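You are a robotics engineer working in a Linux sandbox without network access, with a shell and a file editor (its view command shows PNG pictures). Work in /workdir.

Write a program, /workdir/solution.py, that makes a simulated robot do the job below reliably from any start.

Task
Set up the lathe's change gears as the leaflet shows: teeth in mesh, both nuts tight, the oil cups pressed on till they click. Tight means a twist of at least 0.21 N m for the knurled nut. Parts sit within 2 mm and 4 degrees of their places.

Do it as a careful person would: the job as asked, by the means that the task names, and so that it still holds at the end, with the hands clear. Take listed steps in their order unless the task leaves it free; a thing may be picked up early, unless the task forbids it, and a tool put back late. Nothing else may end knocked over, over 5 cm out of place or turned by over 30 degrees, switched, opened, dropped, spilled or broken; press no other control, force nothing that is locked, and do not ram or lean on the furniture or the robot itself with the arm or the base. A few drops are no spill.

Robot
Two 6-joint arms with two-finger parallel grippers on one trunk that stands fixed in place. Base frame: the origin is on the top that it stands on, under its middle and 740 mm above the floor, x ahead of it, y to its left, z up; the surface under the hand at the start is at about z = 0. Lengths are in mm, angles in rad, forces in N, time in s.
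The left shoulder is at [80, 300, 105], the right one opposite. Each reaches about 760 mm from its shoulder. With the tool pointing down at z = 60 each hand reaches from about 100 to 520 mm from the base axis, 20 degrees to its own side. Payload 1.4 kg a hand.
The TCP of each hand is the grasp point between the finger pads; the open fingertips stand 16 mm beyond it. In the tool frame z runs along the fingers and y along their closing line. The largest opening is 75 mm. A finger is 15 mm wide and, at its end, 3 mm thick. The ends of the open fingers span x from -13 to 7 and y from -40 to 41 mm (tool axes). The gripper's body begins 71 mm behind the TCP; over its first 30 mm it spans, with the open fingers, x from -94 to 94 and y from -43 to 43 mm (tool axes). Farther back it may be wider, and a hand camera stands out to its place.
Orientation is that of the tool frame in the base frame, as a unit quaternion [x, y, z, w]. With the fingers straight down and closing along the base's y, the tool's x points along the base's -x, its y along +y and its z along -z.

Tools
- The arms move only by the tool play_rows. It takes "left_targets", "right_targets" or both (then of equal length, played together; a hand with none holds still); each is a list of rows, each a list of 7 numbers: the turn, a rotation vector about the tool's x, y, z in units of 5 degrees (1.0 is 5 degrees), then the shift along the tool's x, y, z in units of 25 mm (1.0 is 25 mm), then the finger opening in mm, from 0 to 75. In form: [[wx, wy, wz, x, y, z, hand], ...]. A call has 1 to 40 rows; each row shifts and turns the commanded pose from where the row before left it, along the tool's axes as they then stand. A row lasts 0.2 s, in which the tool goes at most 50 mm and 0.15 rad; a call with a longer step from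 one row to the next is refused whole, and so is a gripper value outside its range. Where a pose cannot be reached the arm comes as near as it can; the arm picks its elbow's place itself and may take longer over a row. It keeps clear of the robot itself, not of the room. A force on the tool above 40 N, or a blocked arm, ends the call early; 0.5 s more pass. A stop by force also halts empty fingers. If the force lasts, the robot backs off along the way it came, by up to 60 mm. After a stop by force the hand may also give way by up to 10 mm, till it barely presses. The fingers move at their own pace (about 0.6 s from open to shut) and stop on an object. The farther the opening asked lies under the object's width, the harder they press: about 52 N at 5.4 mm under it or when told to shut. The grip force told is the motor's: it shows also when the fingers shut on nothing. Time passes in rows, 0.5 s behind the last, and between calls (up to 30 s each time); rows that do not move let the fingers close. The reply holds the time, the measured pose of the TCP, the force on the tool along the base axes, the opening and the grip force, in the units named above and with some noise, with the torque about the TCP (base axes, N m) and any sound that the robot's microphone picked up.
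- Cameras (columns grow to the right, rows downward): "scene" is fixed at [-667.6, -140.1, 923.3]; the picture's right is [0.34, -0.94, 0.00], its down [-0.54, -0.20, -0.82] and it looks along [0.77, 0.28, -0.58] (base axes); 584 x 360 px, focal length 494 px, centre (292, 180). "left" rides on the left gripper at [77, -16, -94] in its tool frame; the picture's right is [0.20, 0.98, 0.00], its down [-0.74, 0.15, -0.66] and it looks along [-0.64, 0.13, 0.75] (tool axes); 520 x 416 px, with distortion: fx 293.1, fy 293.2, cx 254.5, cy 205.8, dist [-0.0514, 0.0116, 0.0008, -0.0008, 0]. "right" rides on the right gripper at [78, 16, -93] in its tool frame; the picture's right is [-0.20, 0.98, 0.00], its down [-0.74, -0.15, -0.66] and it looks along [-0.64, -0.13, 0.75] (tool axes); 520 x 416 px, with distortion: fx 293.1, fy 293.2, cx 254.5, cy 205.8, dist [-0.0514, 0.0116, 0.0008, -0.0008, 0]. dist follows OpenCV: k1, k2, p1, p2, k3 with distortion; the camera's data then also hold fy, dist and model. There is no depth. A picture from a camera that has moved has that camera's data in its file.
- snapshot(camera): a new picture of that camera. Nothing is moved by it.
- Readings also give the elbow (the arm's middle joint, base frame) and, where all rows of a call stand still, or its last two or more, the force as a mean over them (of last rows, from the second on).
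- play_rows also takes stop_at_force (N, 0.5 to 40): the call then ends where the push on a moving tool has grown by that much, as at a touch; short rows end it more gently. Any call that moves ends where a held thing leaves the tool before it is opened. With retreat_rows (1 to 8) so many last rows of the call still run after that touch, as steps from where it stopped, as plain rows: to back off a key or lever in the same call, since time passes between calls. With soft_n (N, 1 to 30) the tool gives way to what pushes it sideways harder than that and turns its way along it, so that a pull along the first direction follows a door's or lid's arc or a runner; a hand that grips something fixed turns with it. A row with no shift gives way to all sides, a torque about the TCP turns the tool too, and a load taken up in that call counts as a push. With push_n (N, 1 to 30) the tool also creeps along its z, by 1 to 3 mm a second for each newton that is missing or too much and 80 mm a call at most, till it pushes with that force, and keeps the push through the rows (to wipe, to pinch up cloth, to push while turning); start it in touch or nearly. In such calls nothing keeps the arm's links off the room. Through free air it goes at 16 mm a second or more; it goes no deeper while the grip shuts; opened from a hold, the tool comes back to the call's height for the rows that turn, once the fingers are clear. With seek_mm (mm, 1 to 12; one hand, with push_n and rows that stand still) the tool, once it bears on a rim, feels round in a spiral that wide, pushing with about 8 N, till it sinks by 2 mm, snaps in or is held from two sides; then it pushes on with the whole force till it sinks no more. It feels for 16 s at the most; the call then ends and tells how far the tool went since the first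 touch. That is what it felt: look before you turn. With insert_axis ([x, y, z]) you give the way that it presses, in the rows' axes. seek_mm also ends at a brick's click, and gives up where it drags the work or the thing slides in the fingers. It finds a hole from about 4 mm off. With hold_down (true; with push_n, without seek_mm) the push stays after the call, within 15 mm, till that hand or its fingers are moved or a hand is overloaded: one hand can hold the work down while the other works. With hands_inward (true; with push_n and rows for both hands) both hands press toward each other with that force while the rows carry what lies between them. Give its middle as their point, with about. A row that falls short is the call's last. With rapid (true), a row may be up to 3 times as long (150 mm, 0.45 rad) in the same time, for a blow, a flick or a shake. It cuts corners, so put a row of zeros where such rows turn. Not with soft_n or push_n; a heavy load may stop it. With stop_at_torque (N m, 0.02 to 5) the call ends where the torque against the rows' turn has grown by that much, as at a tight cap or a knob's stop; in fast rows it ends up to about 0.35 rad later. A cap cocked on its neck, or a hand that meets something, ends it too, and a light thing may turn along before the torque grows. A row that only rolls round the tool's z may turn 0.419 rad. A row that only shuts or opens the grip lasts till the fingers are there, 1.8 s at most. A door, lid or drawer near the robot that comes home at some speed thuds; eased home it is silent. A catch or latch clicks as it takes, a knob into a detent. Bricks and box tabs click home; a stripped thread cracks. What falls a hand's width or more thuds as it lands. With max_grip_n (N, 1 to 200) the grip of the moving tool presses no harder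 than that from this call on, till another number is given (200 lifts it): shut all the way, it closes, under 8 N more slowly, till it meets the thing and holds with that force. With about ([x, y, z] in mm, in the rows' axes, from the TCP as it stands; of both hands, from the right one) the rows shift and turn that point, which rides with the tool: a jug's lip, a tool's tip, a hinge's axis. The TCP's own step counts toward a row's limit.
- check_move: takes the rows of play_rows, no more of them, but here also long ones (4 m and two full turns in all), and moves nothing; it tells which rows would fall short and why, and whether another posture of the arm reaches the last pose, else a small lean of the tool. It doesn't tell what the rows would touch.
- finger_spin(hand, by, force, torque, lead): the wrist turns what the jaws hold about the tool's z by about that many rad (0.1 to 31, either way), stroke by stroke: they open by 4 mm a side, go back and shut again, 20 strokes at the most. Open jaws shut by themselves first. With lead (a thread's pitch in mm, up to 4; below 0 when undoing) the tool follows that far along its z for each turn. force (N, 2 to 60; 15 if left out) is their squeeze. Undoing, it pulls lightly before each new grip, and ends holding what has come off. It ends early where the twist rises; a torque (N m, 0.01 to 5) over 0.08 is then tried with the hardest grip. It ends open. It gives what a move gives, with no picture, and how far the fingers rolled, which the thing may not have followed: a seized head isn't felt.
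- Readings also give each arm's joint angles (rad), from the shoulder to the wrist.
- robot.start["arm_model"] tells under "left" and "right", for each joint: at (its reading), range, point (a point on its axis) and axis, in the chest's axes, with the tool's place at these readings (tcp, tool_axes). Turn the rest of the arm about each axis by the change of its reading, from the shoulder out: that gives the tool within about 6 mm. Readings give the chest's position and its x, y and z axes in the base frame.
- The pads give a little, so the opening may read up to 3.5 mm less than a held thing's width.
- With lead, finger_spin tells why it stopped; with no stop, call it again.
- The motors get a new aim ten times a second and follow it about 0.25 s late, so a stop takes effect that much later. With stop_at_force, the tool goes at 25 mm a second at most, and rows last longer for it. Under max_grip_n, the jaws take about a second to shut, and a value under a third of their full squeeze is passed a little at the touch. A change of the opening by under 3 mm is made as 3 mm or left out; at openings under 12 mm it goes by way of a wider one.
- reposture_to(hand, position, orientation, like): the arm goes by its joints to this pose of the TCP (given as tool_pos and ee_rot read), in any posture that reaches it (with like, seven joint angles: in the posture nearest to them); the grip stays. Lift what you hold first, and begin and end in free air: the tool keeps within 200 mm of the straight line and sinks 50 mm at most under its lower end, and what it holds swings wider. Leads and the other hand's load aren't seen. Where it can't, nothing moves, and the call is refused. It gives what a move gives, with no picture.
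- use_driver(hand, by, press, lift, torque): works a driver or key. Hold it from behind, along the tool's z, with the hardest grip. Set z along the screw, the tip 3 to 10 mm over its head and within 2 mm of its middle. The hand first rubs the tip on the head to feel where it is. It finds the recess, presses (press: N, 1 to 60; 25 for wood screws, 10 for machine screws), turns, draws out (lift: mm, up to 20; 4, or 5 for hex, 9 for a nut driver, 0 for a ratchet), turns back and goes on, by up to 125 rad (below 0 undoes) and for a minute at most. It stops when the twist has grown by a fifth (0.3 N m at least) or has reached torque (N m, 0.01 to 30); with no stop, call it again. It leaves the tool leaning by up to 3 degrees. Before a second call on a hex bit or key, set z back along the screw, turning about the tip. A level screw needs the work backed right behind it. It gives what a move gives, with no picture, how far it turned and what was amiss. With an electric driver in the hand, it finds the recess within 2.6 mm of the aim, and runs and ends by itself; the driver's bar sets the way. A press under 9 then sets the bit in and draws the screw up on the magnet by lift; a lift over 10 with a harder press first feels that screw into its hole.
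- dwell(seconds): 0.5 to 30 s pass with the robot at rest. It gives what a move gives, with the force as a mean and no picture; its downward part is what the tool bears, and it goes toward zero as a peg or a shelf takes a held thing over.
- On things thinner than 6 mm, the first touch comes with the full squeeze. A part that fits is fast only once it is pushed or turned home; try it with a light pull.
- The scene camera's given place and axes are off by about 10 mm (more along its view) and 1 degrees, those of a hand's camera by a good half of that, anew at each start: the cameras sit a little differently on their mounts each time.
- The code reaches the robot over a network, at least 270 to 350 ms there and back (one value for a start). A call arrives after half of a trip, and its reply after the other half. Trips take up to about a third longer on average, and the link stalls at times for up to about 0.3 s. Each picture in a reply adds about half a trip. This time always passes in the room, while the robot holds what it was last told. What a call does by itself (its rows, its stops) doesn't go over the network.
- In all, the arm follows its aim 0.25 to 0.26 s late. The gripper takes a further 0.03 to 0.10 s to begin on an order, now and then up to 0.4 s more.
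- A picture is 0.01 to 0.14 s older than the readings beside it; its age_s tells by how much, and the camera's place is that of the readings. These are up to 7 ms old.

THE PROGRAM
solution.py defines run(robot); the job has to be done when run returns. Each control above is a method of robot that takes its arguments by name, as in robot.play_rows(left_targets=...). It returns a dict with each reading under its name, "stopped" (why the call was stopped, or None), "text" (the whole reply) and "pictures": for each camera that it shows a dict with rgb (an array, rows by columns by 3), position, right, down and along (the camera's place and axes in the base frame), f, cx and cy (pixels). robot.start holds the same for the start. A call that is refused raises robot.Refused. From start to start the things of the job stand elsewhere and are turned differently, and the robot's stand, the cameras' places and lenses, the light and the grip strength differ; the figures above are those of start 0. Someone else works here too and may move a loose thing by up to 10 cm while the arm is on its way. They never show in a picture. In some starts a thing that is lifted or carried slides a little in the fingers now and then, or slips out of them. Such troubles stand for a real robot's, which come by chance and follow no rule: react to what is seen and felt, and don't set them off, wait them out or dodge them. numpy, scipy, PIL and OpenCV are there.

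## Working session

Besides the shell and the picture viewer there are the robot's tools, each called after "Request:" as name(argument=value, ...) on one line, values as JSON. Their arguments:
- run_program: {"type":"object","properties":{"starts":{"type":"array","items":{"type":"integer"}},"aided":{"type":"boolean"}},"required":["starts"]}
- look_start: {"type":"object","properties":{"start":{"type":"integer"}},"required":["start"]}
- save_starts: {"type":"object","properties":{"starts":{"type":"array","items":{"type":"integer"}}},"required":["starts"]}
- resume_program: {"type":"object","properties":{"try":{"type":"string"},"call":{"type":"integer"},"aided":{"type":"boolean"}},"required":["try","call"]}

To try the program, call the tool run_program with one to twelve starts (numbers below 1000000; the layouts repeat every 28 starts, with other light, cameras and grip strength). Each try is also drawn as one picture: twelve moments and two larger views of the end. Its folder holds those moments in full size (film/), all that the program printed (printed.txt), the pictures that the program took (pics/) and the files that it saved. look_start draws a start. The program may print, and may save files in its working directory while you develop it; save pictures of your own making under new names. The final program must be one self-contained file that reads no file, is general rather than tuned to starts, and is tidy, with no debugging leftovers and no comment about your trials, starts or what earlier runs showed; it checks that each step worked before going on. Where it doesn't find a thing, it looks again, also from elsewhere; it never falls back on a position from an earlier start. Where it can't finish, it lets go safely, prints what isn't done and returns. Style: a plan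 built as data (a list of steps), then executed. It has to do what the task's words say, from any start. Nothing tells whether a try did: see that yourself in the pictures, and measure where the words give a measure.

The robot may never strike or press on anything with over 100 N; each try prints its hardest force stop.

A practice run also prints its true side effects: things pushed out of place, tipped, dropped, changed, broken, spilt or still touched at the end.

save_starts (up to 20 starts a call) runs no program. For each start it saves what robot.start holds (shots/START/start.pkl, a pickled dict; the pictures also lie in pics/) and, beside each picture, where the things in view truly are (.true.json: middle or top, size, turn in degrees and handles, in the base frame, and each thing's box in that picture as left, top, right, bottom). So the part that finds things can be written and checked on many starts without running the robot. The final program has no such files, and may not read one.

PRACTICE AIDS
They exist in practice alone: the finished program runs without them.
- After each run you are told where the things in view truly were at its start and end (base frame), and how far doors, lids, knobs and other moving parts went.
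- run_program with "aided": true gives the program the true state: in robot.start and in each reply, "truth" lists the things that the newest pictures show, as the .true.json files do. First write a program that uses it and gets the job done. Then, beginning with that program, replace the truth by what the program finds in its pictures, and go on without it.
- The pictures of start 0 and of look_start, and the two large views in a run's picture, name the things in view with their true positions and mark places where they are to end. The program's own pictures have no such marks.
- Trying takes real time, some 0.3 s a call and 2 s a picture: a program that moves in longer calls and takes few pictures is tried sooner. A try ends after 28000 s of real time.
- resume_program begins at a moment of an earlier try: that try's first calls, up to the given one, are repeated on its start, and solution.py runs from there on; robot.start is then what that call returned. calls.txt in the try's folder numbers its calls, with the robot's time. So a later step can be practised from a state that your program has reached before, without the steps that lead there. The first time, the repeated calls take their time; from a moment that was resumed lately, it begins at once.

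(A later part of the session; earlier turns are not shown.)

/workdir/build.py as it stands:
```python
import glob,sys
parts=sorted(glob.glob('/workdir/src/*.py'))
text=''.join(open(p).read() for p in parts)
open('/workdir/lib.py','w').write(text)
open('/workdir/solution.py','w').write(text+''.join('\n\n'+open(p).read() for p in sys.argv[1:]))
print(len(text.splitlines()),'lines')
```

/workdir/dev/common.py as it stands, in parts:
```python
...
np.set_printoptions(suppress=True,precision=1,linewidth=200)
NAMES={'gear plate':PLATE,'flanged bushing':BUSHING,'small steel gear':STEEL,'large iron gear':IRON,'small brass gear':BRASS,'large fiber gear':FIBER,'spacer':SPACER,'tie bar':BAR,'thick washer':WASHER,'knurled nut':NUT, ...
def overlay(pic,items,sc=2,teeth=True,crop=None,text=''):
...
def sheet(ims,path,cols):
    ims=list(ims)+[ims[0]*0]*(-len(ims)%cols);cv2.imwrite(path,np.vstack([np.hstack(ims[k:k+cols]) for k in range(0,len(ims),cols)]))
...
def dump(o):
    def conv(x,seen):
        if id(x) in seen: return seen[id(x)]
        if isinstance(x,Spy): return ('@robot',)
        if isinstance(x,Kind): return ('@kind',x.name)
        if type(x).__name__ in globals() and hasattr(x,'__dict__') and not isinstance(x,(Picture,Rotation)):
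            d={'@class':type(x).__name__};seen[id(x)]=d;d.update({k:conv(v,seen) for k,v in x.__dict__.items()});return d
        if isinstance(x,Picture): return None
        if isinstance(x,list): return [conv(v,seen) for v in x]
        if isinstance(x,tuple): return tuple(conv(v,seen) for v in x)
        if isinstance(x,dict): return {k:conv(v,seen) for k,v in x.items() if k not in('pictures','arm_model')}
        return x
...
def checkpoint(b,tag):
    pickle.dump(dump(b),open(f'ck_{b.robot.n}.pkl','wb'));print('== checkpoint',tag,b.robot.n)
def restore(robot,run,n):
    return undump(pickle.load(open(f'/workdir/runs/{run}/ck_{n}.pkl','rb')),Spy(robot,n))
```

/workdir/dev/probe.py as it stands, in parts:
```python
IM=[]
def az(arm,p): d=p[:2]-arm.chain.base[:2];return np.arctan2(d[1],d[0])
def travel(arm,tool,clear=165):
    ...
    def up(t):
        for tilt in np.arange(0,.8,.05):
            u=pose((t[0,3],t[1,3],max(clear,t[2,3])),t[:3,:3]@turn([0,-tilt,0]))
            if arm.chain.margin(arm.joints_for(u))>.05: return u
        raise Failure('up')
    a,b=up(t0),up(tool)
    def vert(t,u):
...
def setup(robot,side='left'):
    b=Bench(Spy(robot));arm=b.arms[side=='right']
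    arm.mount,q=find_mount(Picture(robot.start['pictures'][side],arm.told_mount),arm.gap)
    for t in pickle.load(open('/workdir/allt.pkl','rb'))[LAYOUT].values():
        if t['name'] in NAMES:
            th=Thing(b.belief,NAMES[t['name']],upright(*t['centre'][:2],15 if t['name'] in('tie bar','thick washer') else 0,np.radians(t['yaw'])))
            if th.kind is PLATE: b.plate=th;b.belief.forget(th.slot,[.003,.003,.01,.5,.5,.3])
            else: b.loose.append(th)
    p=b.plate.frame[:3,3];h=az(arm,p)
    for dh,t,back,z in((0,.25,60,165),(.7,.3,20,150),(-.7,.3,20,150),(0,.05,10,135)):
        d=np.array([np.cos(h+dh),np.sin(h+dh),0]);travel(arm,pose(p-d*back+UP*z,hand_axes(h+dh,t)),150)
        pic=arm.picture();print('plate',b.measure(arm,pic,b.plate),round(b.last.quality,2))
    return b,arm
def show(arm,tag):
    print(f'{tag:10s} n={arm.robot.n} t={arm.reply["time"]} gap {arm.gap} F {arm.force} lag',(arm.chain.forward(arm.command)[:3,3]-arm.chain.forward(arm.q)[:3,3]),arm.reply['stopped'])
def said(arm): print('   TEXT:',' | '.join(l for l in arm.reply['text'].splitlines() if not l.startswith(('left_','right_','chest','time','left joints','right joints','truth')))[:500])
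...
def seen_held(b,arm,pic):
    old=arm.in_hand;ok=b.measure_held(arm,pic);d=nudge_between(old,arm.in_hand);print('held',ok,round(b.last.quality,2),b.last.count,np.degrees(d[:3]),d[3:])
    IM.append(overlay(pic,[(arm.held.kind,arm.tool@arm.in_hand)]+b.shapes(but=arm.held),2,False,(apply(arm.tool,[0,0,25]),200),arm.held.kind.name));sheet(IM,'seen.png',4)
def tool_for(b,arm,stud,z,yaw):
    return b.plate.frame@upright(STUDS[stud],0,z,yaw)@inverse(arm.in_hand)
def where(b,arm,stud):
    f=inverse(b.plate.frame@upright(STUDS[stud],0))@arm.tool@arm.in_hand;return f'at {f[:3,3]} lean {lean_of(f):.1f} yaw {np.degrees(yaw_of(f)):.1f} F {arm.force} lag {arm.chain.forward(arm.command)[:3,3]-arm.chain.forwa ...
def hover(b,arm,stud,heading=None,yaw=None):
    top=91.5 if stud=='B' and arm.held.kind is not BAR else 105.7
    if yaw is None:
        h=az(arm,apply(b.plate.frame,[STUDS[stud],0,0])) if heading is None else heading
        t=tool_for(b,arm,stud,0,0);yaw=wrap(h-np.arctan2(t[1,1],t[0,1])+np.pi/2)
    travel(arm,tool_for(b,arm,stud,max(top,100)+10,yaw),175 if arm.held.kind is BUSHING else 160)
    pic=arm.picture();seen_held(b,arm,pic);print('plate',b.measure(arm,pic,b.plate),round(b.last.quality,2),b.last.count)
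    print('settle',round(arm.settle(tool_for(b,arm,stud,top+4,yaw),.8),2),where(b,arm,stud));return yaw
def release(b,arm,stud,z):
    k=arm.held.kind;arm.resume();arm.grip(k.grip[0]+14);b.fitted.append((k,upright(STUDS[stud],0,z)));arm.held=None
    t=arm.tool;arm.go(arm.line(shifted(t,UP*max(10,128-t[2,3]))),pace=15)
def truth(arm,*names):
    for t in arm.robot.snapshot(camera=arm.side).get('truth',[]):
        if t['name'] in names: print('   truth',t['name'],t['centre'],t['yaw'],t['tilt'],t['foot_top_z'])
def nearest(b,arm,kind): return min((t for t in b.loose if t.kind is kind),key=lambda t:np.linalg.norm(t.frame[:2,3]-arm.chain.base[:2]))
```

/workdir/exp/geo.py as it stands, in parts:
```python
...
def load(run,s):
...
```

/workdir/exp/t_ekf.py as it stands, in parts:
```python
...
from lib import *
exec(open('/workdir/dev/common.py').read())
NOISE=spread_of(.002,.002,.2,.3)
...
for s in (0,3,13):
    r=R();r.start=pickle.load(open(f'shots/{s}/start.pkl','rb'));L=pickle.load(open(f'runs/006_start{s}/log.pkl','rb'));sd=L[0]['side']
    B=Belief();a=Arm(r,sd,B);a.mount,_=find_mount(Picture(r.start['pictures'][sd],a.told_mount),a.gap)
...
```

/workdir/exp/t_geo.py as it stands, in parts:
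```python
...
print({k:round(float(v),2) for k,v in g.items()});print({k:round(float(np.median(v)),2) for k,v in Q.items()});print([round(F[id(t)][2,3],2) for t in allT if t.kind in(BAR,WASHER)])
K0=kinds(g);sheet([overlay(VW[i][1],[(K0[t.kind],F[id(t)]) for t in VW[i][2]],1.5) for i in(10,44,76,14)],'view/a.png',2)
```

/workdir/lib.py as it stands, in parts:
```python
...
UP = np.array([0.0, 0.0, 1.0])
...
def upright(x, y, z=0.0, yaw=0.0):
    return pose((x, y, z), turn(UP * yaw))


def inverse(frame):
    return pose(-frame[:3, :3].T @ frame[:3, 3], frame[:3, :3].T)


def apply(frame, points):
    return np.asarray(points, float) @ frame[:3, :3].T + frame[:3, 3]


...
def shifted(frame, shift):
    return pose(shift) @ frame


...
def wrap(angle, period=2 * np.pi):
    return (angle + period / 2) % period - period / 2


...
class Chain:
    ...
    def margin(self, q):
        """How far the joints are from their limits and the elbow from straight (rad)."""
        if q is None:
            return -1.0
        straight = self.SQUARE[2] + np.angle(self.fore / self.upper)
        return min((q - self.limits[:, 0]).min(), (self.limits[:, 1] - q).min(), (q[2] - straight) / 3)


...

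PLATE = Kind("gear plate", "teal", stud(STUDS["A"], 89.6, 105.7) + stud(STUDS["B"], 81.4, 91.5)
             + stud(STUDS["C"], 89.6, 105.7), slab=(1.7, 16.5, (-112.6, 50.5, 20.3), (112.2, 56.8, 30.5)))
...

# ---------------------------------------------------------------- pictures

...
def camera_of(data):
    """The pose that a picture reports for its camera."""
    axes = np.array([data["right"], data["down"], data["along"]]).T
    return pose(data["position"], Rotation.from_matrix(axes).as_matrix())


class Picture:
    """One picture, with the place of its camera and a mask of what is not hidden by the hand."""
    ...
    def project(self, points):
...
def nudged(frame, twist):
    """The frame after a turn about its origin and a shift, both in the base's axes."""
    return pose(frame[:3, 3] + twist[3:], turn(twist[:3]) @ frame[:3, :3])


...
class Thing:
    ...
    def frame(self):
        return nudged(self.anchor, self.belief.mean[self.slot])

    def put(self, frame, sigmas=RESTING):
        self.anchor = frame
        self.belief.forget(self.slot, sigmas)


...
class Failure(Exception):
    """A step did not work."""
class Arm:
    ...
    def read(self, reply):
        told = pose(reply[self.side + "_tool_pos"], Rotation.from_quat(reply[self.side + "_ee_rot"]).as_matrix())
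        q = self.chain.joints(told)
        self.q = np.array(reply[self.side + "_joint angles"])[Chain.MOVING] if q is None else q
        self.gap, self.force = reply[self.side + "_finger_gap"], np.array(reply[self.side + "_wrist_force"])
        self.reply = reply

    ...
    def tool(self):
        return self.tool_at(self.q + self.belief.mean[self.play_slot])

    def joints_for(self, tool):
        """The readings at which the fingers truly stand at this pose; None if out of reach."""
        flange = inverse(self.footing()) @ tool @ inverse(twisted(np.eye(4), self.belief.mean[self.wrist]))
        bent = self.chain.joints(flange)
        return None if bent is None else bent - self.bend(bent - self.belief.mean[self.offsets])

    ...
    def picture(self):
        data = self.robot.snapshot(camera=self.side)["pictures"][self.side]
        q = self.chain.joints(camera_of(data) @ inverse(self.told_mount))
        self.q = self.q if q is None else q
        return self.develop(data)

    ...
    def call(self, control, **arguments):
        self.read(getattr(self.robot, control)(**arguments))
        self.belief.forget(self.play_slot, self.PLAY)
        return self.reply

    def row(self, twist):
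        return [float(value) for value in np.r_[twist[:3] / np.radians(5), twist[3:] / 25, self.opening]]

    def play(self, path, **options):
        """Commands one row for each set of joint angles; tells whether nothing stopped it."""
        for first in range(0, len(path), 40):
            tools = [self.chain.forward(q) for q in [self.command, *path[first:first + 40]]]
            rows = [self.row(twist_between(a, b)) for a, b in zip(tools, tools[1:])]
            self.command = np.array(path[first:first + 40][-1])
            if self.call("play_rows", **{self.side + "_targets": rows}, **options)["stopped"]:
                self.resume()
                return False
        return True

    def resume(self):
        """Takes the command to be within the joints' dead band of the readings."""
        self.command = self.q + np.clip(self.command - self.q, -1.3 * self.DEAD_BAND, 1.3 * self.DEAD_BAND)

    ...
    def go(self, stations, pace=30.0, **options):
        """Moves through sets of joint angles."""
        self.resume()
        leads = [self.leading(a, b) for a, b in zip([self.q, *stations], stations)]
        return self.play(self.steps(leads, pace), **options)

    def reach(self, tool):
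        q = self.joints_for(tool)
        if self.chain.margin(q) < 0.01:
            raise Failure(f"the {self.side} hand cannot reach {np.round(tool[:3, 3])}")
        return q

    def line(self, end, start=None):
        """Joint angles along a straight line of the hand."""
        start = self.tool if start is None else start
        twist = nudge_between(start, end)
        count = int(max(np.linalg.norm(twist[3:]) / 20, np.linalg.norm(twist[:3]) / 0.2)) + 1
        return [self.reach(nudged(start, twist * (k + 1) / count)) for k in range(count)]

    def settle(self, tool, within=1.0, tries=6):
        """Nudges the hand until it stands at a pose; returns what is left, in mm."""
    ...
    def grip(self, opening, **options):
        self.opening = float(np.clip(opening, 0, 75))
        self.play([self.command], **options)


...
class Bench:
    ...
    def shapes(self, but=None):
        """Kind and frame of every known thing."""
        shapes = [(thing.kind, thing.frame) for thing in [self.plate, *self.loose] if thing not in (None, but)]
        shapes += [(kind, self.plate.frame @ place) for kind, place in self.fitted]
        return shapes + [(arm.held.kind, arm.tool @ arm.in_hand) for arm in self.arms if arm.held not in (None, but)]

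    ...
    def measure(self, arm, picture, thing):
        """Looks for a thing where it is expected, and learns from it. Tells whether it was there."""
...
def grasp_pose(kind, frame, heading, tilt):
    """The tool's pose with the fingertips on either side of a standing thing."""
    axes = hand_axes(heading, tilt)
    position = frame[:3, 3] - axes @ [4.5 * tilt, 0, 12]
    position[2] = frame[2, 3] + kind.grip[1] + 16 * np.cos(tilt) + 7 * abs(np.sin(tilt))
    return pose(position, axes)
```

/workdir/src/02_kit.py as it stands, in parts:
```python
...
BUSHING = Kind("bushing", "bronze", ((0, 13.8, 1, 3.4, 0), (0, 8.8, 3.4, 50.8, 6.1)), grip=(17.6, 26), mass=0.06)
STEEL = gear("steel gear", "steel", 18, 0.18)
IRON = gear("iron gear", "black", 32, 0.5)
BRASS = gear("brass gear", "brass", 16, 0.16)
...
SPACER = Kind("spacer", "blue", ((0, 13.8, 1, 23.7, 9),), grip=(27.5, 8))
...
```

```bash
cd /workdir && cat > exp/t_leaf.py <<'E'
import sys;sys.path.insert(0,'/workdir')
from lib import *
exec(open('/workdir/dev/common.py').read())
import json,glob
from scipy.optimize import least_squares
A=pickle.load(open('allt.pkl','rb'));IM=[];CAM={}
for s in range(28):
    st=pickle.load(open(f'shots/{s}/start.pkl','rb'));d=st['pictures']['scene'];p=Picture(d,camera_of(d))
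    T=json.load(open(glob.glob(f'shots/{s}/pics/*scene.true.json')[0]));T=T if isinstance(T,list) else T[[k for k in T if isinstance(T[k],list)][0]]
    if s==0: print(T[1])
    T=[t for t in T if t['name'] in NAMES and t['name'] not in('gear plate','tie bar')];bk=[k for k in T[0] if 'box' in k][0]
    X=np.array([t['centre'] for t in T]);U=np.array([[(t[bk][0]+t[bk][2])/2,(t[bk][1]+t[bk][3])/2] for t in T]);C0=p.camera
    def f(x): p.camera=nudged(C0,x);return np.r_[(p.project(X)-U).ravel(),x[:3]/.02,x[3:]/10]
    r=least_squares(f,np.zeros(6),loss='cauchy',x_scale=[.01]*3+[10]*3);f(r.x);CAM[s]=p.camera
    bar=[t for t in A[s].values() if t['name']=='tie bar'][0];pl=[t for t in A[s].values() if t['name']=='gear plate'][0]
    ws=[t['centre'] for t in A[s].values() if t['name']=='thick washer']
    F=upright(*bar['centre'][:2],0,np.radians(pl['yaw']))
    print(s,'plate in bar',apply(inverse(F),pl['centre'])[:2],'baryaw',round(np.degrees(wrap(np.radians(bar['yaw']-pl['yaw']),np.pi))),'washers',[apply(inverse(F),w)[:2] for w in ws],'res',np.median(np.abs(r.fun)).round(2))
    g=np.mgrid[-350:450:2.,-450:550:2.];P=apply(F,np.c_[g[1].ravel(),-g[0].ravel()+100,0*g[0].ravel()]);u=p.project(P).reshape(g[0].shape+(2,)).astype(np.float32)
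    im=cv2.remap(p.rgb[:,:,::-1],u[...,0],u[...,1],cv2.INTER_LINEAR);cv2.line(im,(0,225-40),(500,225-40),(0,255,0),1);cv2.line(im,(225,0),(225,400),(0,255,0),1);cv2.putText(im,str(s),(4,20),0,.7,(0,255,255),2);IM.append(im)
pickle.dump(CAM,open('exp/scenecams.pkl','wb'))
sheet([cv2.resize(IM[i],None,fx=.8,fy=.8) for i in (0,1,2,4,5,7,9,12,13,16,20,22)],'view/a.png',4)
E
python exp/t_leaf.py
```

```text
{'name': 'flanged bushing', 'centre': [396.0, 496.0, 26.0], 'size': [27.0, 27.0, 51.0], 'yaw': 142.0, 'tilt': 0, 'foot_top_z': [0.0, 51.0], 'box': [208, 182, 217, 199]}Traceback (most recent call last):
  File "/workdir/exp/t_leaf.py", line 12, in <module>
    X=np.array([t['centre'] for t in T]);U=np.array([[(t[bk][0]+t[bk][2])/2,(t[bk][1]+t[bk][3])/2] for t in T]);C0=p.camera
                                                       ~^^^^
KeyError: 'box'
```

View /workdir/view/a.png

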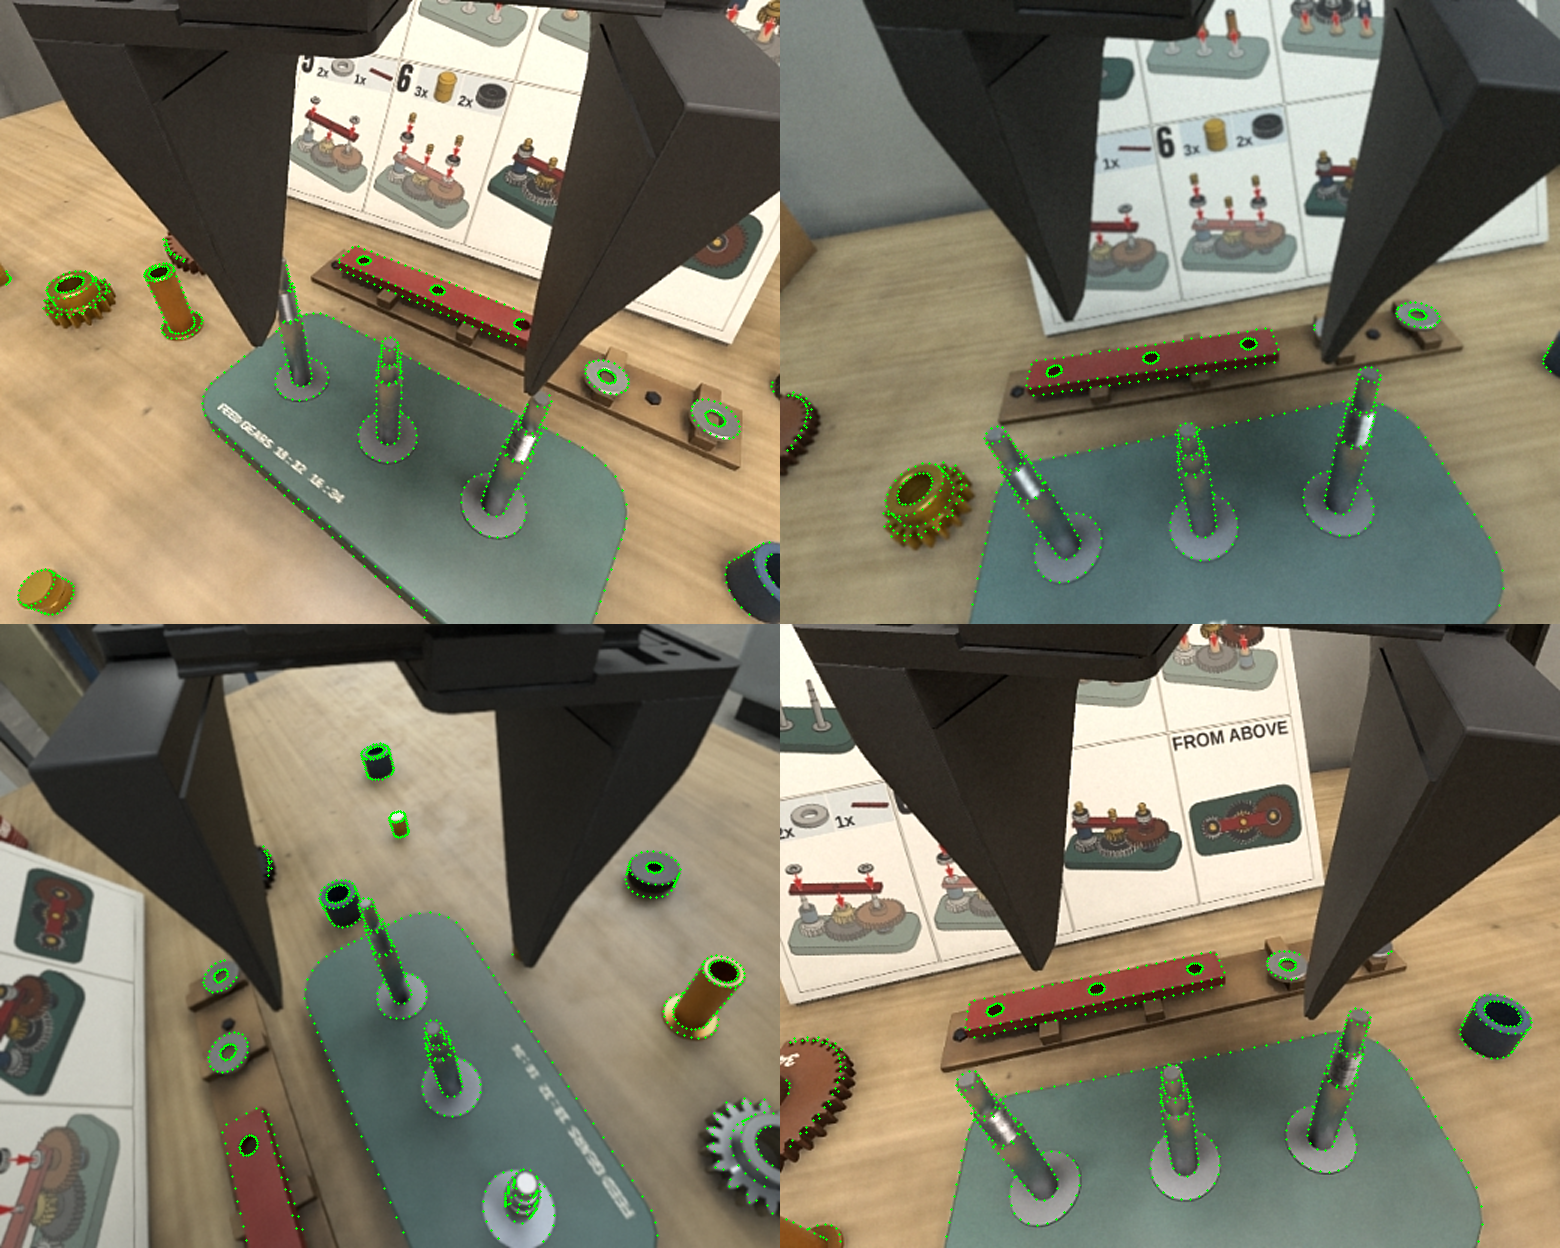

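```bash
cd /workdir && sed -i "s/T=\[t for t in T if t\['name'\] in NAMES/T=[t for t in T if 'box' in t and t['name'] in NAMES/" exp/t_leaf.py && python exp/t_leaf.py
```

```text
{'name': 'flanged bushing', 'centre': [396.0, 496.0, 26.0], 'size': [27.0, 27.0, 51.0], 'yaw': 142.0, 'tilt': 0, 'foot_top_z': [0.0, 51.0], 'box': [208, 182, 217, 199]}
0 plate in bar [  45.3 -111. ] baryaw 4 washers [array([122.7,  -0.6]), array([184.5,   6.5])] res 0.27
1 plate in bar [ 55.4 -95.2] baryaw 1 washers [array([125.1,   2.9]), array([180.3,   1. ])] res 0.25
2 plate in bar [  49.7 -107.7] baryaw -1 washers [array([125.2,  -1.5]), array([181.7,  -2.5])] res 0.34
3 plate in bar [  24.7 -109.6] baryaw -2 washers [array([122.3,   3.5]), array([178.9,   3.5])] res 0.3
4 plate in bar [  40.9 -117.4] baryaw 2 washers [array([125.8,   4.4]), array([185.5,  -4.8])] res 0.43
5 plate in bar [  12.7 -118.8] baryaw 0 washers [array([125.9,   5.7]), array([182.4,  -1.4])] res 0.28
6 plate in bar [  33.2 -101.1] baryaw 0 washers [array([123.7,   2.1]), array([180.3,   2.1])] res 0.24
7 plate in bar [  31.8 -108.2] baryaw -4 washers [array([127.3,   1.4]), array([186. ,   4.9])] res 0.39
8 plate in bar [  32.2 -102.4] baryaw 4 washers [array([125.2,  -0.1]), array([184.5,  -3.9])] res 0.33
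9 plate in bar [ 27.3 -98.8] baryaw 1 washers [array([118.9,   6.4]), array([174.8,   4.7])] res 0.2
10 plate in bar [  26.1 -104.2] baryaw -4 washers [array([108.2,  -0.2]), array([181.7,  -2.8])] res 0.19
11 plate in bar [  29.7 -142.8] baryaw 0 washers [array([182.4,   0. ])] res 0.26
12 plate in bar [  12.4 -142.3] baryaw -5 washers [array([124.7, -10.2]), array([181.1, -15.1])] res 0.34
13 plate in bar [  50.4 -107.2] baryaw 2 washers [array([125.1,   5.1]), array([185.4,  -0.6])] res 0.31
14 plate in bar [  43.2 -130.3] baryaw 17 washers [array([111.4,  29.7]), array([171.3,  38.8])] res 0.25
15 plate in bar [  43.8 -111.2] baryaw 5 washers [array([124.6,  11.6]), array([180.3,  15.8])] res 0.31
16 plate in bar [  3.1 -98. ] baryaw -7 washers [array([125.8,   4.7]), array([177.8, -12.4])] res 0.28
17 plate in bar [  23.3 -115.3] baryaw 5 washers [array([120.9,  -2.1])] res 0.35
18 plate in bar [  10.9 -130.5] baryaw -1 washers [array([122.9,   7.1]), array([175.9,   6.9])] res 0.34
19 plate in bar [ 34.9 -96.3] baryaw 2 washers [array([127.9,   4.4]), array([184.5,   5.3])] res 0.31
20 plate in bar [298.4 -44.1] baryaw 89 washers [array([  3.9, 181.7])] res 0.21
21 plate in bar [  49.6 -104.3] baryaw 5 washers [array([124.6,  11.6]), array([181. ,  16.5])] res 0.38
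22 plate in bar [ -35.6 -131.1] baryaw -17 washers [array([123.4, -31.8]), array([173.6, -56. ])] res 0.28
23 plate in bar [  56.7 -122.4] baryaw 3 washers [array([125. ,   5.8]), array([182.4,   5.3])] res 0.29
24 plate in bar [  72.4 -129.9] baryaw 5 washers [array([124.9,   8.8]), array([181.6,  25.1])] res 0.29
25 plate in bar [   4.6 -128.4] baryaw -11 washers [array([125.5, -21.5]), array([182.7, -31.2])] res 0.32
26 plate in bar [  68.1 -112.2] baryaw 4 washers [array([124.8,   9.4]), array([181.2,  13.4])] res 0.44
27 plate in bar [  28.1 -115.1] baryaw 5 washers [array([176.8,   3.3])] res 0.29
```

View /workdir/view/a.png

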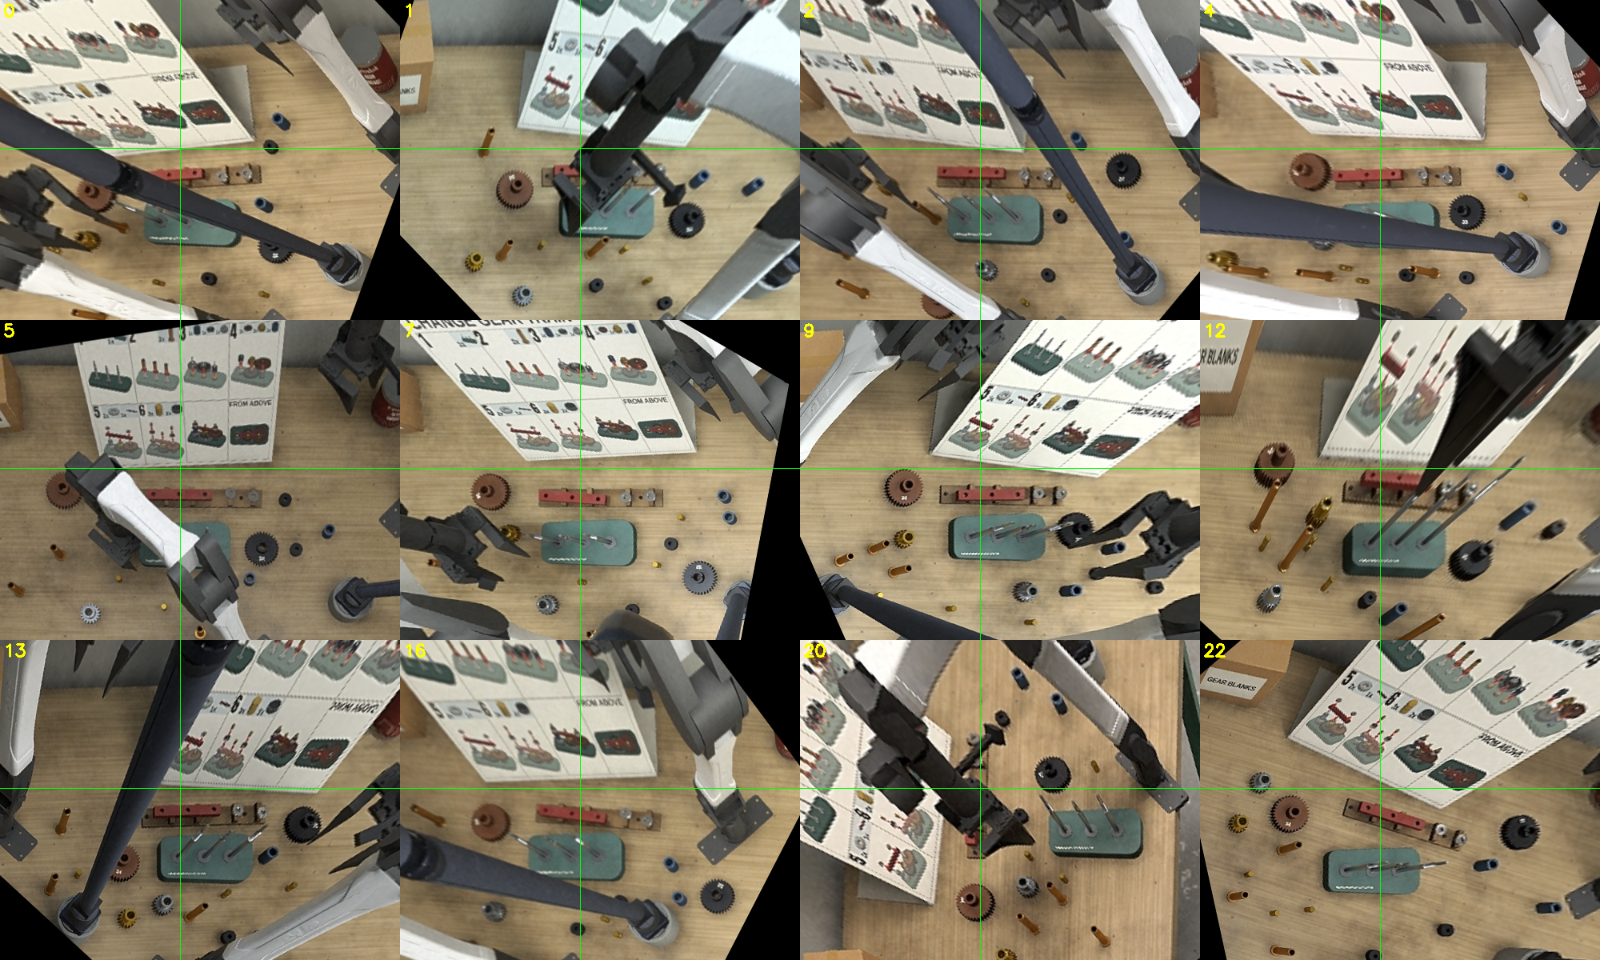

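```bash
cd /workdir
python - <<'E'
import pickle,numpy as np
A=pickle.load(open('allt.pkl','rb'))
for k in A:
    base=np.array([60,-300 if k in(9,13) else 300])
    print(k,len(A[k]),' '.join(f"{t['name'].split()[-2][:2] if 'gear' in t['name'] else t['name'].split()[-1][:2]}{np.linalg.norm(t['centre'][:2]-base):.0f}" for t in A[k].values() if 'tin' not in t['name']))
E
```

```text
0 19 ge338 bu389 bu444 st552 ir253 br485 fi544 sp347 sp557 ba458 wa420 wa421 nu199 nu494 cu130 cu281 bu238 cu546
1 18 ge349 bu641 bu438 bu280 st346 ir327 br489 fi518 sp463 sp426 ba458 nu208 nu114 cu373 cu253 cu166 wa430 wa425
2 16 ge340 bu464 bu422 bu539 st240 ir493 br555 fi276 sp346 sp524 ba458 wa430 wa428 nu188 nu335 cu405
3 16 ge344 bu336 bu480 bu248 st583 ir301 br459 fi605 sp389 sp516 ba454 wa430 wa428 nu163 nu419 cu491
4 16 ge271 bu142 bu437 bu282 st340 ir306 br523 fi483 sp433 sp410 ba395 wa378 wa373 nu144 nu161 cu251
5 16 ge344 bu147 bu542 bu595 st410 ir304 br433 fi632 sp224 sp398 ba458 wa435 wa426 nu434 nu324 cu255
6 16 ge350 bu356 bu521 bu248 st435 ir147 br504 fi650 sp600 sp244 ba456 wa430 wa428 nu319 cu376 cu407
7 16 ge344 bu144 bu546 bu373 st292 ir265 br475 fi584 sp430 sp471 ba456 wa426 wa428 nu319 nu152 cu269
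8 16 ge350 bu449 bu422 bu567 st538 ir193 br469 fi313 sp492 sp332 ba457 wa430 wa425 nu274 nu258 cu195
9 16 ge360 bu248 bu321 bu339 st304 ir498 br321 fi445 sp538 sp395 ba441 wa497 wa527 nu478 nu594 cu277
10 16 ge332 bu464 bu596 bu218 st519 ir152 br359 fi422 sp537 sp376 ba439 wa427 wa432 nu377 nu376 cu252
11 16 ge250 bu216 bu488 bu374 st224 ir239 br358 fi539 sp502 sp496 ba395 wa383 nu354 nu309 cu113 cu149
12 16 ge319 bu576 bu460 bu118 st452 ir285 br483 fi644 sp412 sp183 ba458 wa430 wa428 nu443 nu250 cu530
13 16 ge326 bu402 bu185 bu492 st213 ir510 br217 fi344 sp393 sp441 ba428 wa454 wa470 nu176 cu377 cu374
14 16 ge337 bu463 bu206 bu345 st458 ir274 br453 fi621 sp383 sp343 ba466 wa438 wa428 nu497 nu170 cu569
15 16 ge339 bu173 bu359 bu542 st261 ir341 br213 fi579 sp249 sp492 ba458 wa430 wa427 nu95 nu228 cu516
16 16 ge327 bu312 bu219 bu493 st228 ir469 br449 fi429 sp388 sp424 ba422 wa464 wa473 nu274 nu159 cu212
17 16 ge265 bu239 bu147 bu521 st274 ir435 br450 fi365 sp407 sp240 ba381 wa394 nu317 nu201 cu136 cu435
18 16 ge333 bu439 bu391 bu377 st297 ir336 br624 fi551 sp382 sp200 ba455 wa430 wa426 nu385 nu94 cu341
19 16 ge355 bu476 bu465 bu230 st628 ir519 br427 fi515 sp346 sp245 ba458 wa430 wa428 nu136 nu353 cu189
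20 16 ge201 bu429 bu480 bu380 st413 ir241 br578 fi536 sp278 sp392 ba443 wa432 nu388 nu335 cu338 cu136
21 16 ge343 bu500 bu536 st546 ir438 br440 fi665 sp265 sp441 ba458 wa430 wa428 nu328 nu193 cu123 cu434
22 16 ge333 bu485 bu474 bu325 st642 ir519 br594 fi538 sp400 sp437 ba458 wa434 wa425 nu132 nu215 cu490
23 16 ge323 bu224 bu505 bu398 st655 ir238 br544 fi404 sp422 sp504 ba458 wa428 wa423 nu414 nu464 cu194
24 16 ge310 bu502 bu443 bu319 st435 ir544 br405 fi585 sp393 sp189 ba458 wa427 wa437 nu199 nu293 cu138
25 16 ge330 bu232 bu330 bu357 st469 ir266 br189 fi541 sp381 sp461 ba457 wa430 wa430 nu366 nu522 cu411
26 16 ge328 bu408 bu489 bu510 st370 ir339 br490 fi644 sp218 sp445 ba458 wa430 wa428 nu483 cu311 cu101
27 16 ge343 bu329 bu429 bu620 st198 ir378 br185 fi501 sp274 sp237 ba460 wa428 nu257 nu169 cu300 cu566
```

```bash
cd /workdir && cat >> dev/probe.py <<'E'
def relocate(b,arm,th):
    tr=[t for t in arm.robot.snapshot(camera=arm.side).get('truth',[])+arm.robot.snapshot(camera='scene').get('truth',[]) if NAMES.get(t['name']) is th.kind and t['centre'][2]<30]
    if not tr: return False
    t=min(tr,key=lambda t:np.linalg.norm(th.frame[:2,3]-t['centre'][:2]));print('relocated',t['centre'],t['tilt'])
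    th.put(upright(*t['centre'][:2],th.frame[2,3],np.radians(t['yaw'])));return True
def pick(b,arm,th,tilt=.22,heading=None):
    k=th.kind;arm.opening=min(75,k.grip[0]+24)
    for i in range(4):
        h=az(arm,th.frame[:3,3]) if heading is None else heading()
        while arm.chain.margin(arm.joints_for(shifted(grasp_pose(k,th.frame,h,tilt),UP*(k.height-k.grip[1]+25))))<.05: tilt+=.03
        travel(arm,shifted(grasp_pose(k,th.frame,h,tilt),UP*(k.height-k.grip[1]+25)),135)
        th.put(th.frame);pic=arm.picture();ok=b.measure(arm,pic,th);print('see',k.name,ok,round(b.last.quality,2),th.frame[:3,3]-th.anchor[:3,3],'tilt',round(tilt,2))
        IM.append(overlay(pic,b.shapes(),2,False,(th.frame[:3,3],200),k.name));sheet(IM[-12:],'seen.png',4)
        if not ok: relocate(b,arm,th)
        elif np.linalg.norm(th.frame[:3,3]-th.anchor[:3,3])<8: break
    h=h if heading is None else heading()
    g=grasp_pose(k,th.frame,h,tilt);arm.go(arm.line(shifted(g,UP*4)),pace=15);print('settle',round(arm.settle(g,1.2),2))
    arm.grip(0);show(arm,'gripped')
    arm.held=th;b.loose.remove(th);ih=inverse(arm.tool)@th.frame
    ih[1,3]-=apply(ih,UP*(k.grip[1]+5))[1];arm.in_hand=ih
    arm.go(arm.line(shifted(arm.tool,UP*25)),pace=15);show(arm,'lifted')
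def height(b,arm): return (inverse(b.plate.frame)@arm.tool@arm.in_hand)[2,3]
def down(b,arm,stud,yaw,z,**o):
    ts=[tool_for(b,arm,stud,h,yaw) for h in np.linspace(height(b,arm),z,int(abs(height(b,arm)-z)/12)+2)[1:]]
    arm.go([arm.reach(t) for t in ts],pace=6,**o);print('down',z,where(b,arm,stud))
def seek(b,arm,stud,push=10,mm=3):
    arm.call('play_rows',**{arm.side+'_targets':[arm.row(np.zeros(6))]*3},push_n=push,seek_mm=mm,insert_axis=[float(x) for x in -arm.tool[2,:3]]);said(arm);arm.resume();print('seek',arm.reply['time'],where(b,arm,stud))
def alive(arm):
    if arm.gap<arm.held.kind.grip[0]-4: said(arm);raise Failure('lost '+str(arm.reply['stopped']))
E
cat > dev/t1.py <<'E'
LAYOUT=1
def run(robot):
    b,arm=setup(robot)
    for kind,stud,z in ((BUSHING,'A',18.7),(BUSHING,'B',18.7),(BUSHING,'C',18.7),(STEEL,'A',21.7),(IRON,'B',21.7)):
        checkpoint(b,'before '+kind.name+stud)
        pick(b,arm,nearest(b,arm,kind));yaw=hover(b,arm,stud);checkpoint(b,'over '+stud);alive(arm)
        for zz in (78,60,40,z-6):
            down(b,arm,stud,yaw,zz)
            if height(b,arm)>max(zz+8,z+2): seek(b,arm,stud)
            if height(b,arm)>max(zz+8,z+2): checkpoint(b,'stuck');return
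        release(b,arm,stud,z);truth(arm,*[n for n in NAMES if NAMES[n] is kind])
    checkpoint(b,'end')
E
sed -i "s/sheet(IM,'seen.png',4)/sheet(IM[-12:],'seen.png',4)/" dev/probe.py; python build.py dev/common.py dev/probe.py dev/t1.py
```

```text
823 lines
```

Request:
run_program(starts=[1], aided=true)

```text
start 1: the program crashed; ended at 104 s after 63 calls; force stops 0; side effects: none; picture: runs/010_start1/film.png
truly, at the start (base frame, mm): gear plate middle [373.0, 145.0, 53.0], turned -136.0 degrees; flanged bushing middle [698.0, 240.0, 26.0], turned 18.0 degrees; flanged bushing middle [488.0, 394.0, 26.0], turned 90.0 degrees; flanged bushing middle [332.0, 235.0, 26.0], turned -139.0 degrees; small steel gear middle [380.0, 431.0, 12.0], turned -176.0 degrees; large iron gear middle [218.0, 14.0, 14.0], turned -133.0 degrees; small brass gear middle [524.0, 455.0, 12.0], turned -97.0 degrees; large fiber gear middle [576.0, 257.0, 12.0], turned 66.0 degrees; spacer middle [160.0, -152.0, 12.0], turned -51.0 degrees; spacer middle [268.0, -72.0, 12.0], turned 105.0 degrees; tie bar middle [479.0, 115.0, 19.0], turned -135.0 degrees; knurled nut middle [268.0, 287.0, 7.0], turned -116.0 degrees; knurled nut middle [116.0, 201.0, 7.0], turned 177.0 degrees; oil cup middle [433.0, 311.0, 9.0], turned 85.0 degrees; oil cup middle [280.0, 176.0, 9.0], turned -20.0 degrees; oil cup middle [185.0, 191.0, 9.0], turned -174.0 degrees
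truly, at the end (base frame, mm): gear plate middle [373.0, 145.0, 53.0], turned -136.0 degrees; flanged bushing middle [759.0, 241.0, 26.0], turned 18.0 degrees; flanged bushing middle [378.0, 150.0, 44.0], turned 52.0 degrees; flanged bushing middle [423.0, 194.0, 44.0], turned -140.0 degrees; small steel gear middle [380.0, 431.0, 12.0], turned -176.0 degrees; large iron gear middle [218.0, 14.0, 14.0], turned -133.0 degrees; small brass gear middle [524.0, 455.0, 12.0], turned -97.0 degrees; large fiber gear middle [576.0, 257.0, 12.0], turned 66.0 degrees; spacer middle [160.0, -152.0, 12.0], turned -51.0 degrees; spacer middle [268.0, -72.0, 12.0], turned 105.0 degrees; tie bar middle [479.0, 115.0, 19.0], turned -135.0 degrees; thick washer middle [391.0, 26.0, 17.0], turned -135.0 degrees; thick washer middle [350.0, -11.0, 17.0], turned -127.0 degrees; knurled nut middle [268.0, 287.0, 7.0], turned -116.0 degrees; knurled nut middle [116.0, 201.0, 7.0], turned 177.0 degrees; oil cup middle [433.0, 311.0, 9.0], turned 85.0 degrees
2.7 at [ 1.5 -1.2 18.5] lean 0.0 yaw -5.5 F [1.7 0.2 6.2] lag [  1.2   2.3 -13.1] None
   truth flanged bushing [698.0, 240.0, 26.0] 18.0 0 [0.0, 51.0]
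   truth flanged bushing [488.0, 394.0, 26.0] 90.0 0 [0.0, 51.0]
   truth flanged bushing [423.0, 194.0, 44.0] -140.0 0 [18.0, 69.0]
== checkpoint before bushingB 27
see bushing True 0.76 [-1.3 -2.3  0. ] tilt 0.22
settle 1.67
gripped    n=35 t=55.4 gap 17.0 F [ 2.5  0.5 -0.4] lag [-4.   2.3  6.1] None
lifted     n=36 t=56.8 gap 17.0 F [-0.9  1.2 -4.2] lag [ 0.9  3.4 15.5] None
held True 0.78 78 [ 0.3 -0.5 -0.1] [-0.4 -0.1  0.8]
plate True 0.76 328
settle 0.78 at [ 0.5  0.2 96.3] lean 0.1 yaw -171.3 F [ 4.5 -2.   1.2] lag [-0.1 -0.   0. ] None
== checkpoint over B 40
down 78 at [ 0.3 -0.3 78.1] lean 0.1 yaw -171.1 F [ 4.5 -2.7  1.6] lag [ 0.1 -0.4  0.2] None
down 60 at [-0.4  0.2 61.1] lean 0.1 yaw -171.1 F [ 3.8 -2.4  1.5] lag [-0.7 -0.5 -0.5] None
down 40 at [-0.2  0.1 41.4] lean 0.4 yaw -171.2 F [ 1.5 -2.4  0.4] lag [-0.9 -0.2 -8.3] None
down 12.7 at [-0.4  0.5 17.9] lean 0.6 yaw -171.3 F [-0.2 -0.6  2. ] lag [ -1.9  -0.  -12. ] None
   truth flanged bushing [698.0, 240.0, 26.0] 18.0 0 [0.0, 51.0]
   truth flanged bushing [378.0, 150.0, 44.0] 52.0 0 [18.0, 69.0]
   truth flanged bushing [423.0, 194.0, 44.0] -140.0 0 [18.0, 69.0]
== checkpoint before bushingC 47
see bushing True 0.81 [-0.  -1.2  0. ] tilt 0.79
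settle 2.08
gripped    n=57 t=92.4 gap 0.0 F [ 6.5 -0.4  0.8] lag [ -1.8  -6.1 -13. ] None
lifted     n=58 t=93.9 gap 0.0 F [-2.8 -0.2 -2.7] lag [ -4.6  -5.  -10.4] None
held False 0.25 51 [0. 0. 0.] [0. 0. 0.]
plate False 0.25 51
settle 0.64 at [ -0.8  -0.2 109.9] lean 0.4 yaw 124.2 F [-3.   0.5 -0.9] lag [-0.2 -1.6 -1.3] None
== checkpoint over C 63
   TEXT: 
Traceback (most recent call last):
  File "solution.py", line 986, in run
    pick(b,arm,nearest(b,arm,kind));yaw=hover(b,arm,stud);checkpoint(b,'over '+stud);alive(arm)
                                                                                     ~~~~~^^^^^
  File "solution.py", line 978, in alive
    if arm.gap<arm.held.kind.grip[0]-4: said(arm);raise Failure('lost '+str(arm.reply['stopped']))
                                                  ^^^^^^^^^^^^^^^^^^^^^^^^^^^^^^^^^^^^^^^^^^^^^^^^
<run_path>.Failure: lost None
```

```bash
cd /workdir; head -75 runs/010_start1/printed.txt | cut -c1-170
```

```text
plate True 0.83
plate True 0.79
plate True 0.8
plate True 0.8
== checkpoint before bushingA 8
see bushing True 0.75 [-1.1  1.2  0. ] tilt 0.22
settle 1.37
gripped    n=14 t=23.0 gap 16.8 F [-0.3 -0.3  2.2] lag [-7.3  3.  -6.2] None
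lifted     n=15 t=24.5 gap 16.8 F [-0.4 -0.9 -3.2] lag [-0.4  1.5  8.9] None
held True 0.7 79 [ 0.  -0.1 -0. ] [ 0.6 -0.1  0. ]
plate True 0.78 200
settle 0.94 at [  0.3  -1.  109.2] lean 0.2 yaw -5.6 F [-5.   2.5 -2.8] lag [ 6.1 -1.6 -1.2] None
== checkpoint over A 20
down 78 at [ 1.9 -1.3 72.9] lean 1.1 yaw -5.7 F [ 6.6 -1.2  1. ] lag [1.6 0.9 6.9] None
down 60 at [ 1.3 -1.4 56. ] lean 0.7 yaw -5.6 F [ 6.3 -1.7  1.2] lag [1.8 1.1 5.8] None
down 40 at [ 1.3 -1.8 37.5] lean 0.6 yaw -5.6 F [ 1.4 -0.4  1.5] lag [ 1.7  1.4 -4.8] None
down 12.7 at [ 1.5 -1.2 18.5] lean 0.0 yaw -5.5 F [1.7 0.2 6.2] lag [  1.2   2.3 -13.1] None
   truth flanged bushing [698.0, 240.0, 26.0] 18.0 0 [0.0, 51.0]
   truth flanged bushing [488.0, 394.0, 26.0] 90.0 0 [0.0, 51.0]
   truth flanged bushing [423.0, 194.0, 44.0] -140.0 0 [18.0, 69.0]
== checkpoint before bushingB 27
see bushing True 0.76 [-1.3 -2.3  0. ] tilt 0.22
settle 1.67
gripped    n=35 t=55.4 gap 17.0 F [ 2.5  0.5 -0.4] lag [-4.   2.3  6.1] None
lifted     n=36 t=56.8 gap 17.0 F [-0.9  1.2 -4.2] lag [ 0.9  3.4 15.5] None
held True 0.78 78 [ 0.3 -0.5 -0.1] [-0.4 -0.1  0.8]
plate True 0.76 328
settle 0.78 at [ 0.5  0.2 96.3] lean 0.1 yaw -171.3 F [ 4.5 -2.   1.2] lag [-0.1 -0.   0. ] None
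== checkpoint over B 40
down 78 at [ 0.3 -0.3 78.1] lean 0.1 yaw -171.1 F [ 4.5 -2.7  1.6] lag [ 0.1 -0.4  0.2] None
down 60 at [-0.4  0.2 61.1] lean 0.1 yaw -171.1 F [ 3.8 -2.4  1.5] lag [-0.7 -0.5 -0.5] None
down 40 at [-0.2  0.1 41.4] lean 0.4 yaw -171.2 F [ 1.5 -2.4  0.4] lag [-0.9 -0.2 -8.3] None
down 12.7 at [-0.4  0.5 17.9] lean 0.6 yaw -171.3 F [-0.2 -0.6  2. ] lag [ -1.9  -0.  -12. ] None
   truth flanged bushing [698.0, 240.0, 26.0] 18.0 0 [0.0, 51.0]
   truth flanged bushing [378.0, 150.0, 44.0] 52.0 0 [18.0, 69.0]
   truth flanged bushing [423.0, 194.0, 44.0] -140.0 0 [18.0, 69.0]
== checkpoint before bushingC 47
see bushing True 0.81 [-0.  -1.2  0. ] tilt 0.79
settle 2.08
gripped    n=57 t=92.4 gap 0.0 F [ 6.5 -0.4  0.8] lag [ -1.8  -6.1 -13. ] None
lifted     n=58 t=93.9 gap 0.0 F [-2.8 -0.2 -2.7] lag [ -4.6  -5.  -10.4] None
held False 0.25 51 [0. 0. 0.] [0. 0. 0.]
plate False 0.25 51
settle 0.64 at [ -0.8  -0.2 109.9] lean 0.4 yaw 124.2 F [-3.   0.5 -0.9] lag [-0.2 -1.6 -1.3] None
== checkpoint over C 63
   TEXT: 
Traceback (most recent call last):
  File "solution.py", line 986, in run
    pick(b,arm,nearest(b,arm,kind));yaw=hover(b,arm,stud);checkpoint(b,'over '+stud);alive(arm)
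                                                                                     ~~~~~^^^^^
  File "solution.py", line 978, in alive
    if arm.gap<arm.held.kind.grip[0]-4: said(arm);raise Failure('lost '+str(arm.reply['stopped']))
                                                  ^^^^^^^^^^^^^^^^^^^^^^^^^^^^^^^^^^^^^^^^^^^^^^^^
<run_path>.Failure: lost None
```

```bash
cd /workdir && python - <<'E'
s=open('dev/probe.py').read()
s=s.replace("""    arm.grip(0);show(arm,'gripped')
    arm.held=th;b.loose.remove(th);ih=inverse(arm.tool)@th.frame
    ih[1,3]-=apply(ih,UP*(k.grip[1]+5))[1];arm.in_hand=ih
    arm.go(arm.line(shifted(arm.tool,UP*25)),pace=15);show(arm,'lifted')
def height""","""    arm.grip(0);show(arm,'gripped')
    if arm.gap<k.grip[0]-4:
        arm.grip(k.grip[0]+24);relocate(b,arm,th);return pick(b,arm,th,tilt0,heading)
    arm.held=th;b.loose.remove(th);ih=inverse(arm.tool)@th.frame
    ih[1,3]-=apply(ih,UP*(k.grip[1]+5))[1];arm.in_hand=ih
    arm.go(arm.line(shifted(arm.tool,UP*25)),pace=15);show(arm,'lifted')
def height""").replace("    k=th.kind;arm.opening=min(75,k.grip[0]+24)\n    for i in range(4)","    k=th.kind;arm.opening=min(75,k.grip[0]+24);tilt0=tilt\n    for i in range(4)").replace("UP*(k.height-k.grip[1]+25))))<.05: tilt+=.03","UP*(k.height-k.grip[1]+25))))<.05 and tilt<1.15: tilt+=.03")
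s=s.replace("        raise Failure('up')\n","        return t\n")
open('dev/probe.py','w').write(s)
E
cat > dev/t1.py <<'E'
def run(robot):
    print(list(robot.start))
    b=restore(robot,'010_start1',47);arm=b.arms[0]
    for kind,stud,z in ((BUSHING,'C',18.7),(STEEL,'A',21.7),(IRON,'B',21.7),(SPACER,'C',21.7),(SPACER,'A',45.7),(BRASS,'B',45.7)):
        checkpoint(b,'before '+kind.name+stud)
        pick(b,arm,nearest(b,arm,kind));yaw=hover(b,arm,stud);checkpoint(b,'over '+stud);alive(arm)
        for zz in (78,60,40,z-6) if z<30 else (78,60,z-6):
            down(b,arm,stud,yaw,zz)
            if height(b,arm)>max(zz+8,z+2): seek(b,arm,stud)
            if height(b,arm)>max(zz+8,z+2): checkpoint(b,'stuck');return
        release(b,arm,stud,z);truth(arm,*[n for n in NAMES if NAMES[n] is kind])
    checkpoint(b,'end')
E
python build.py dev/common.py dev/probe.py dev/t1.py
```

```text
823 lines
```

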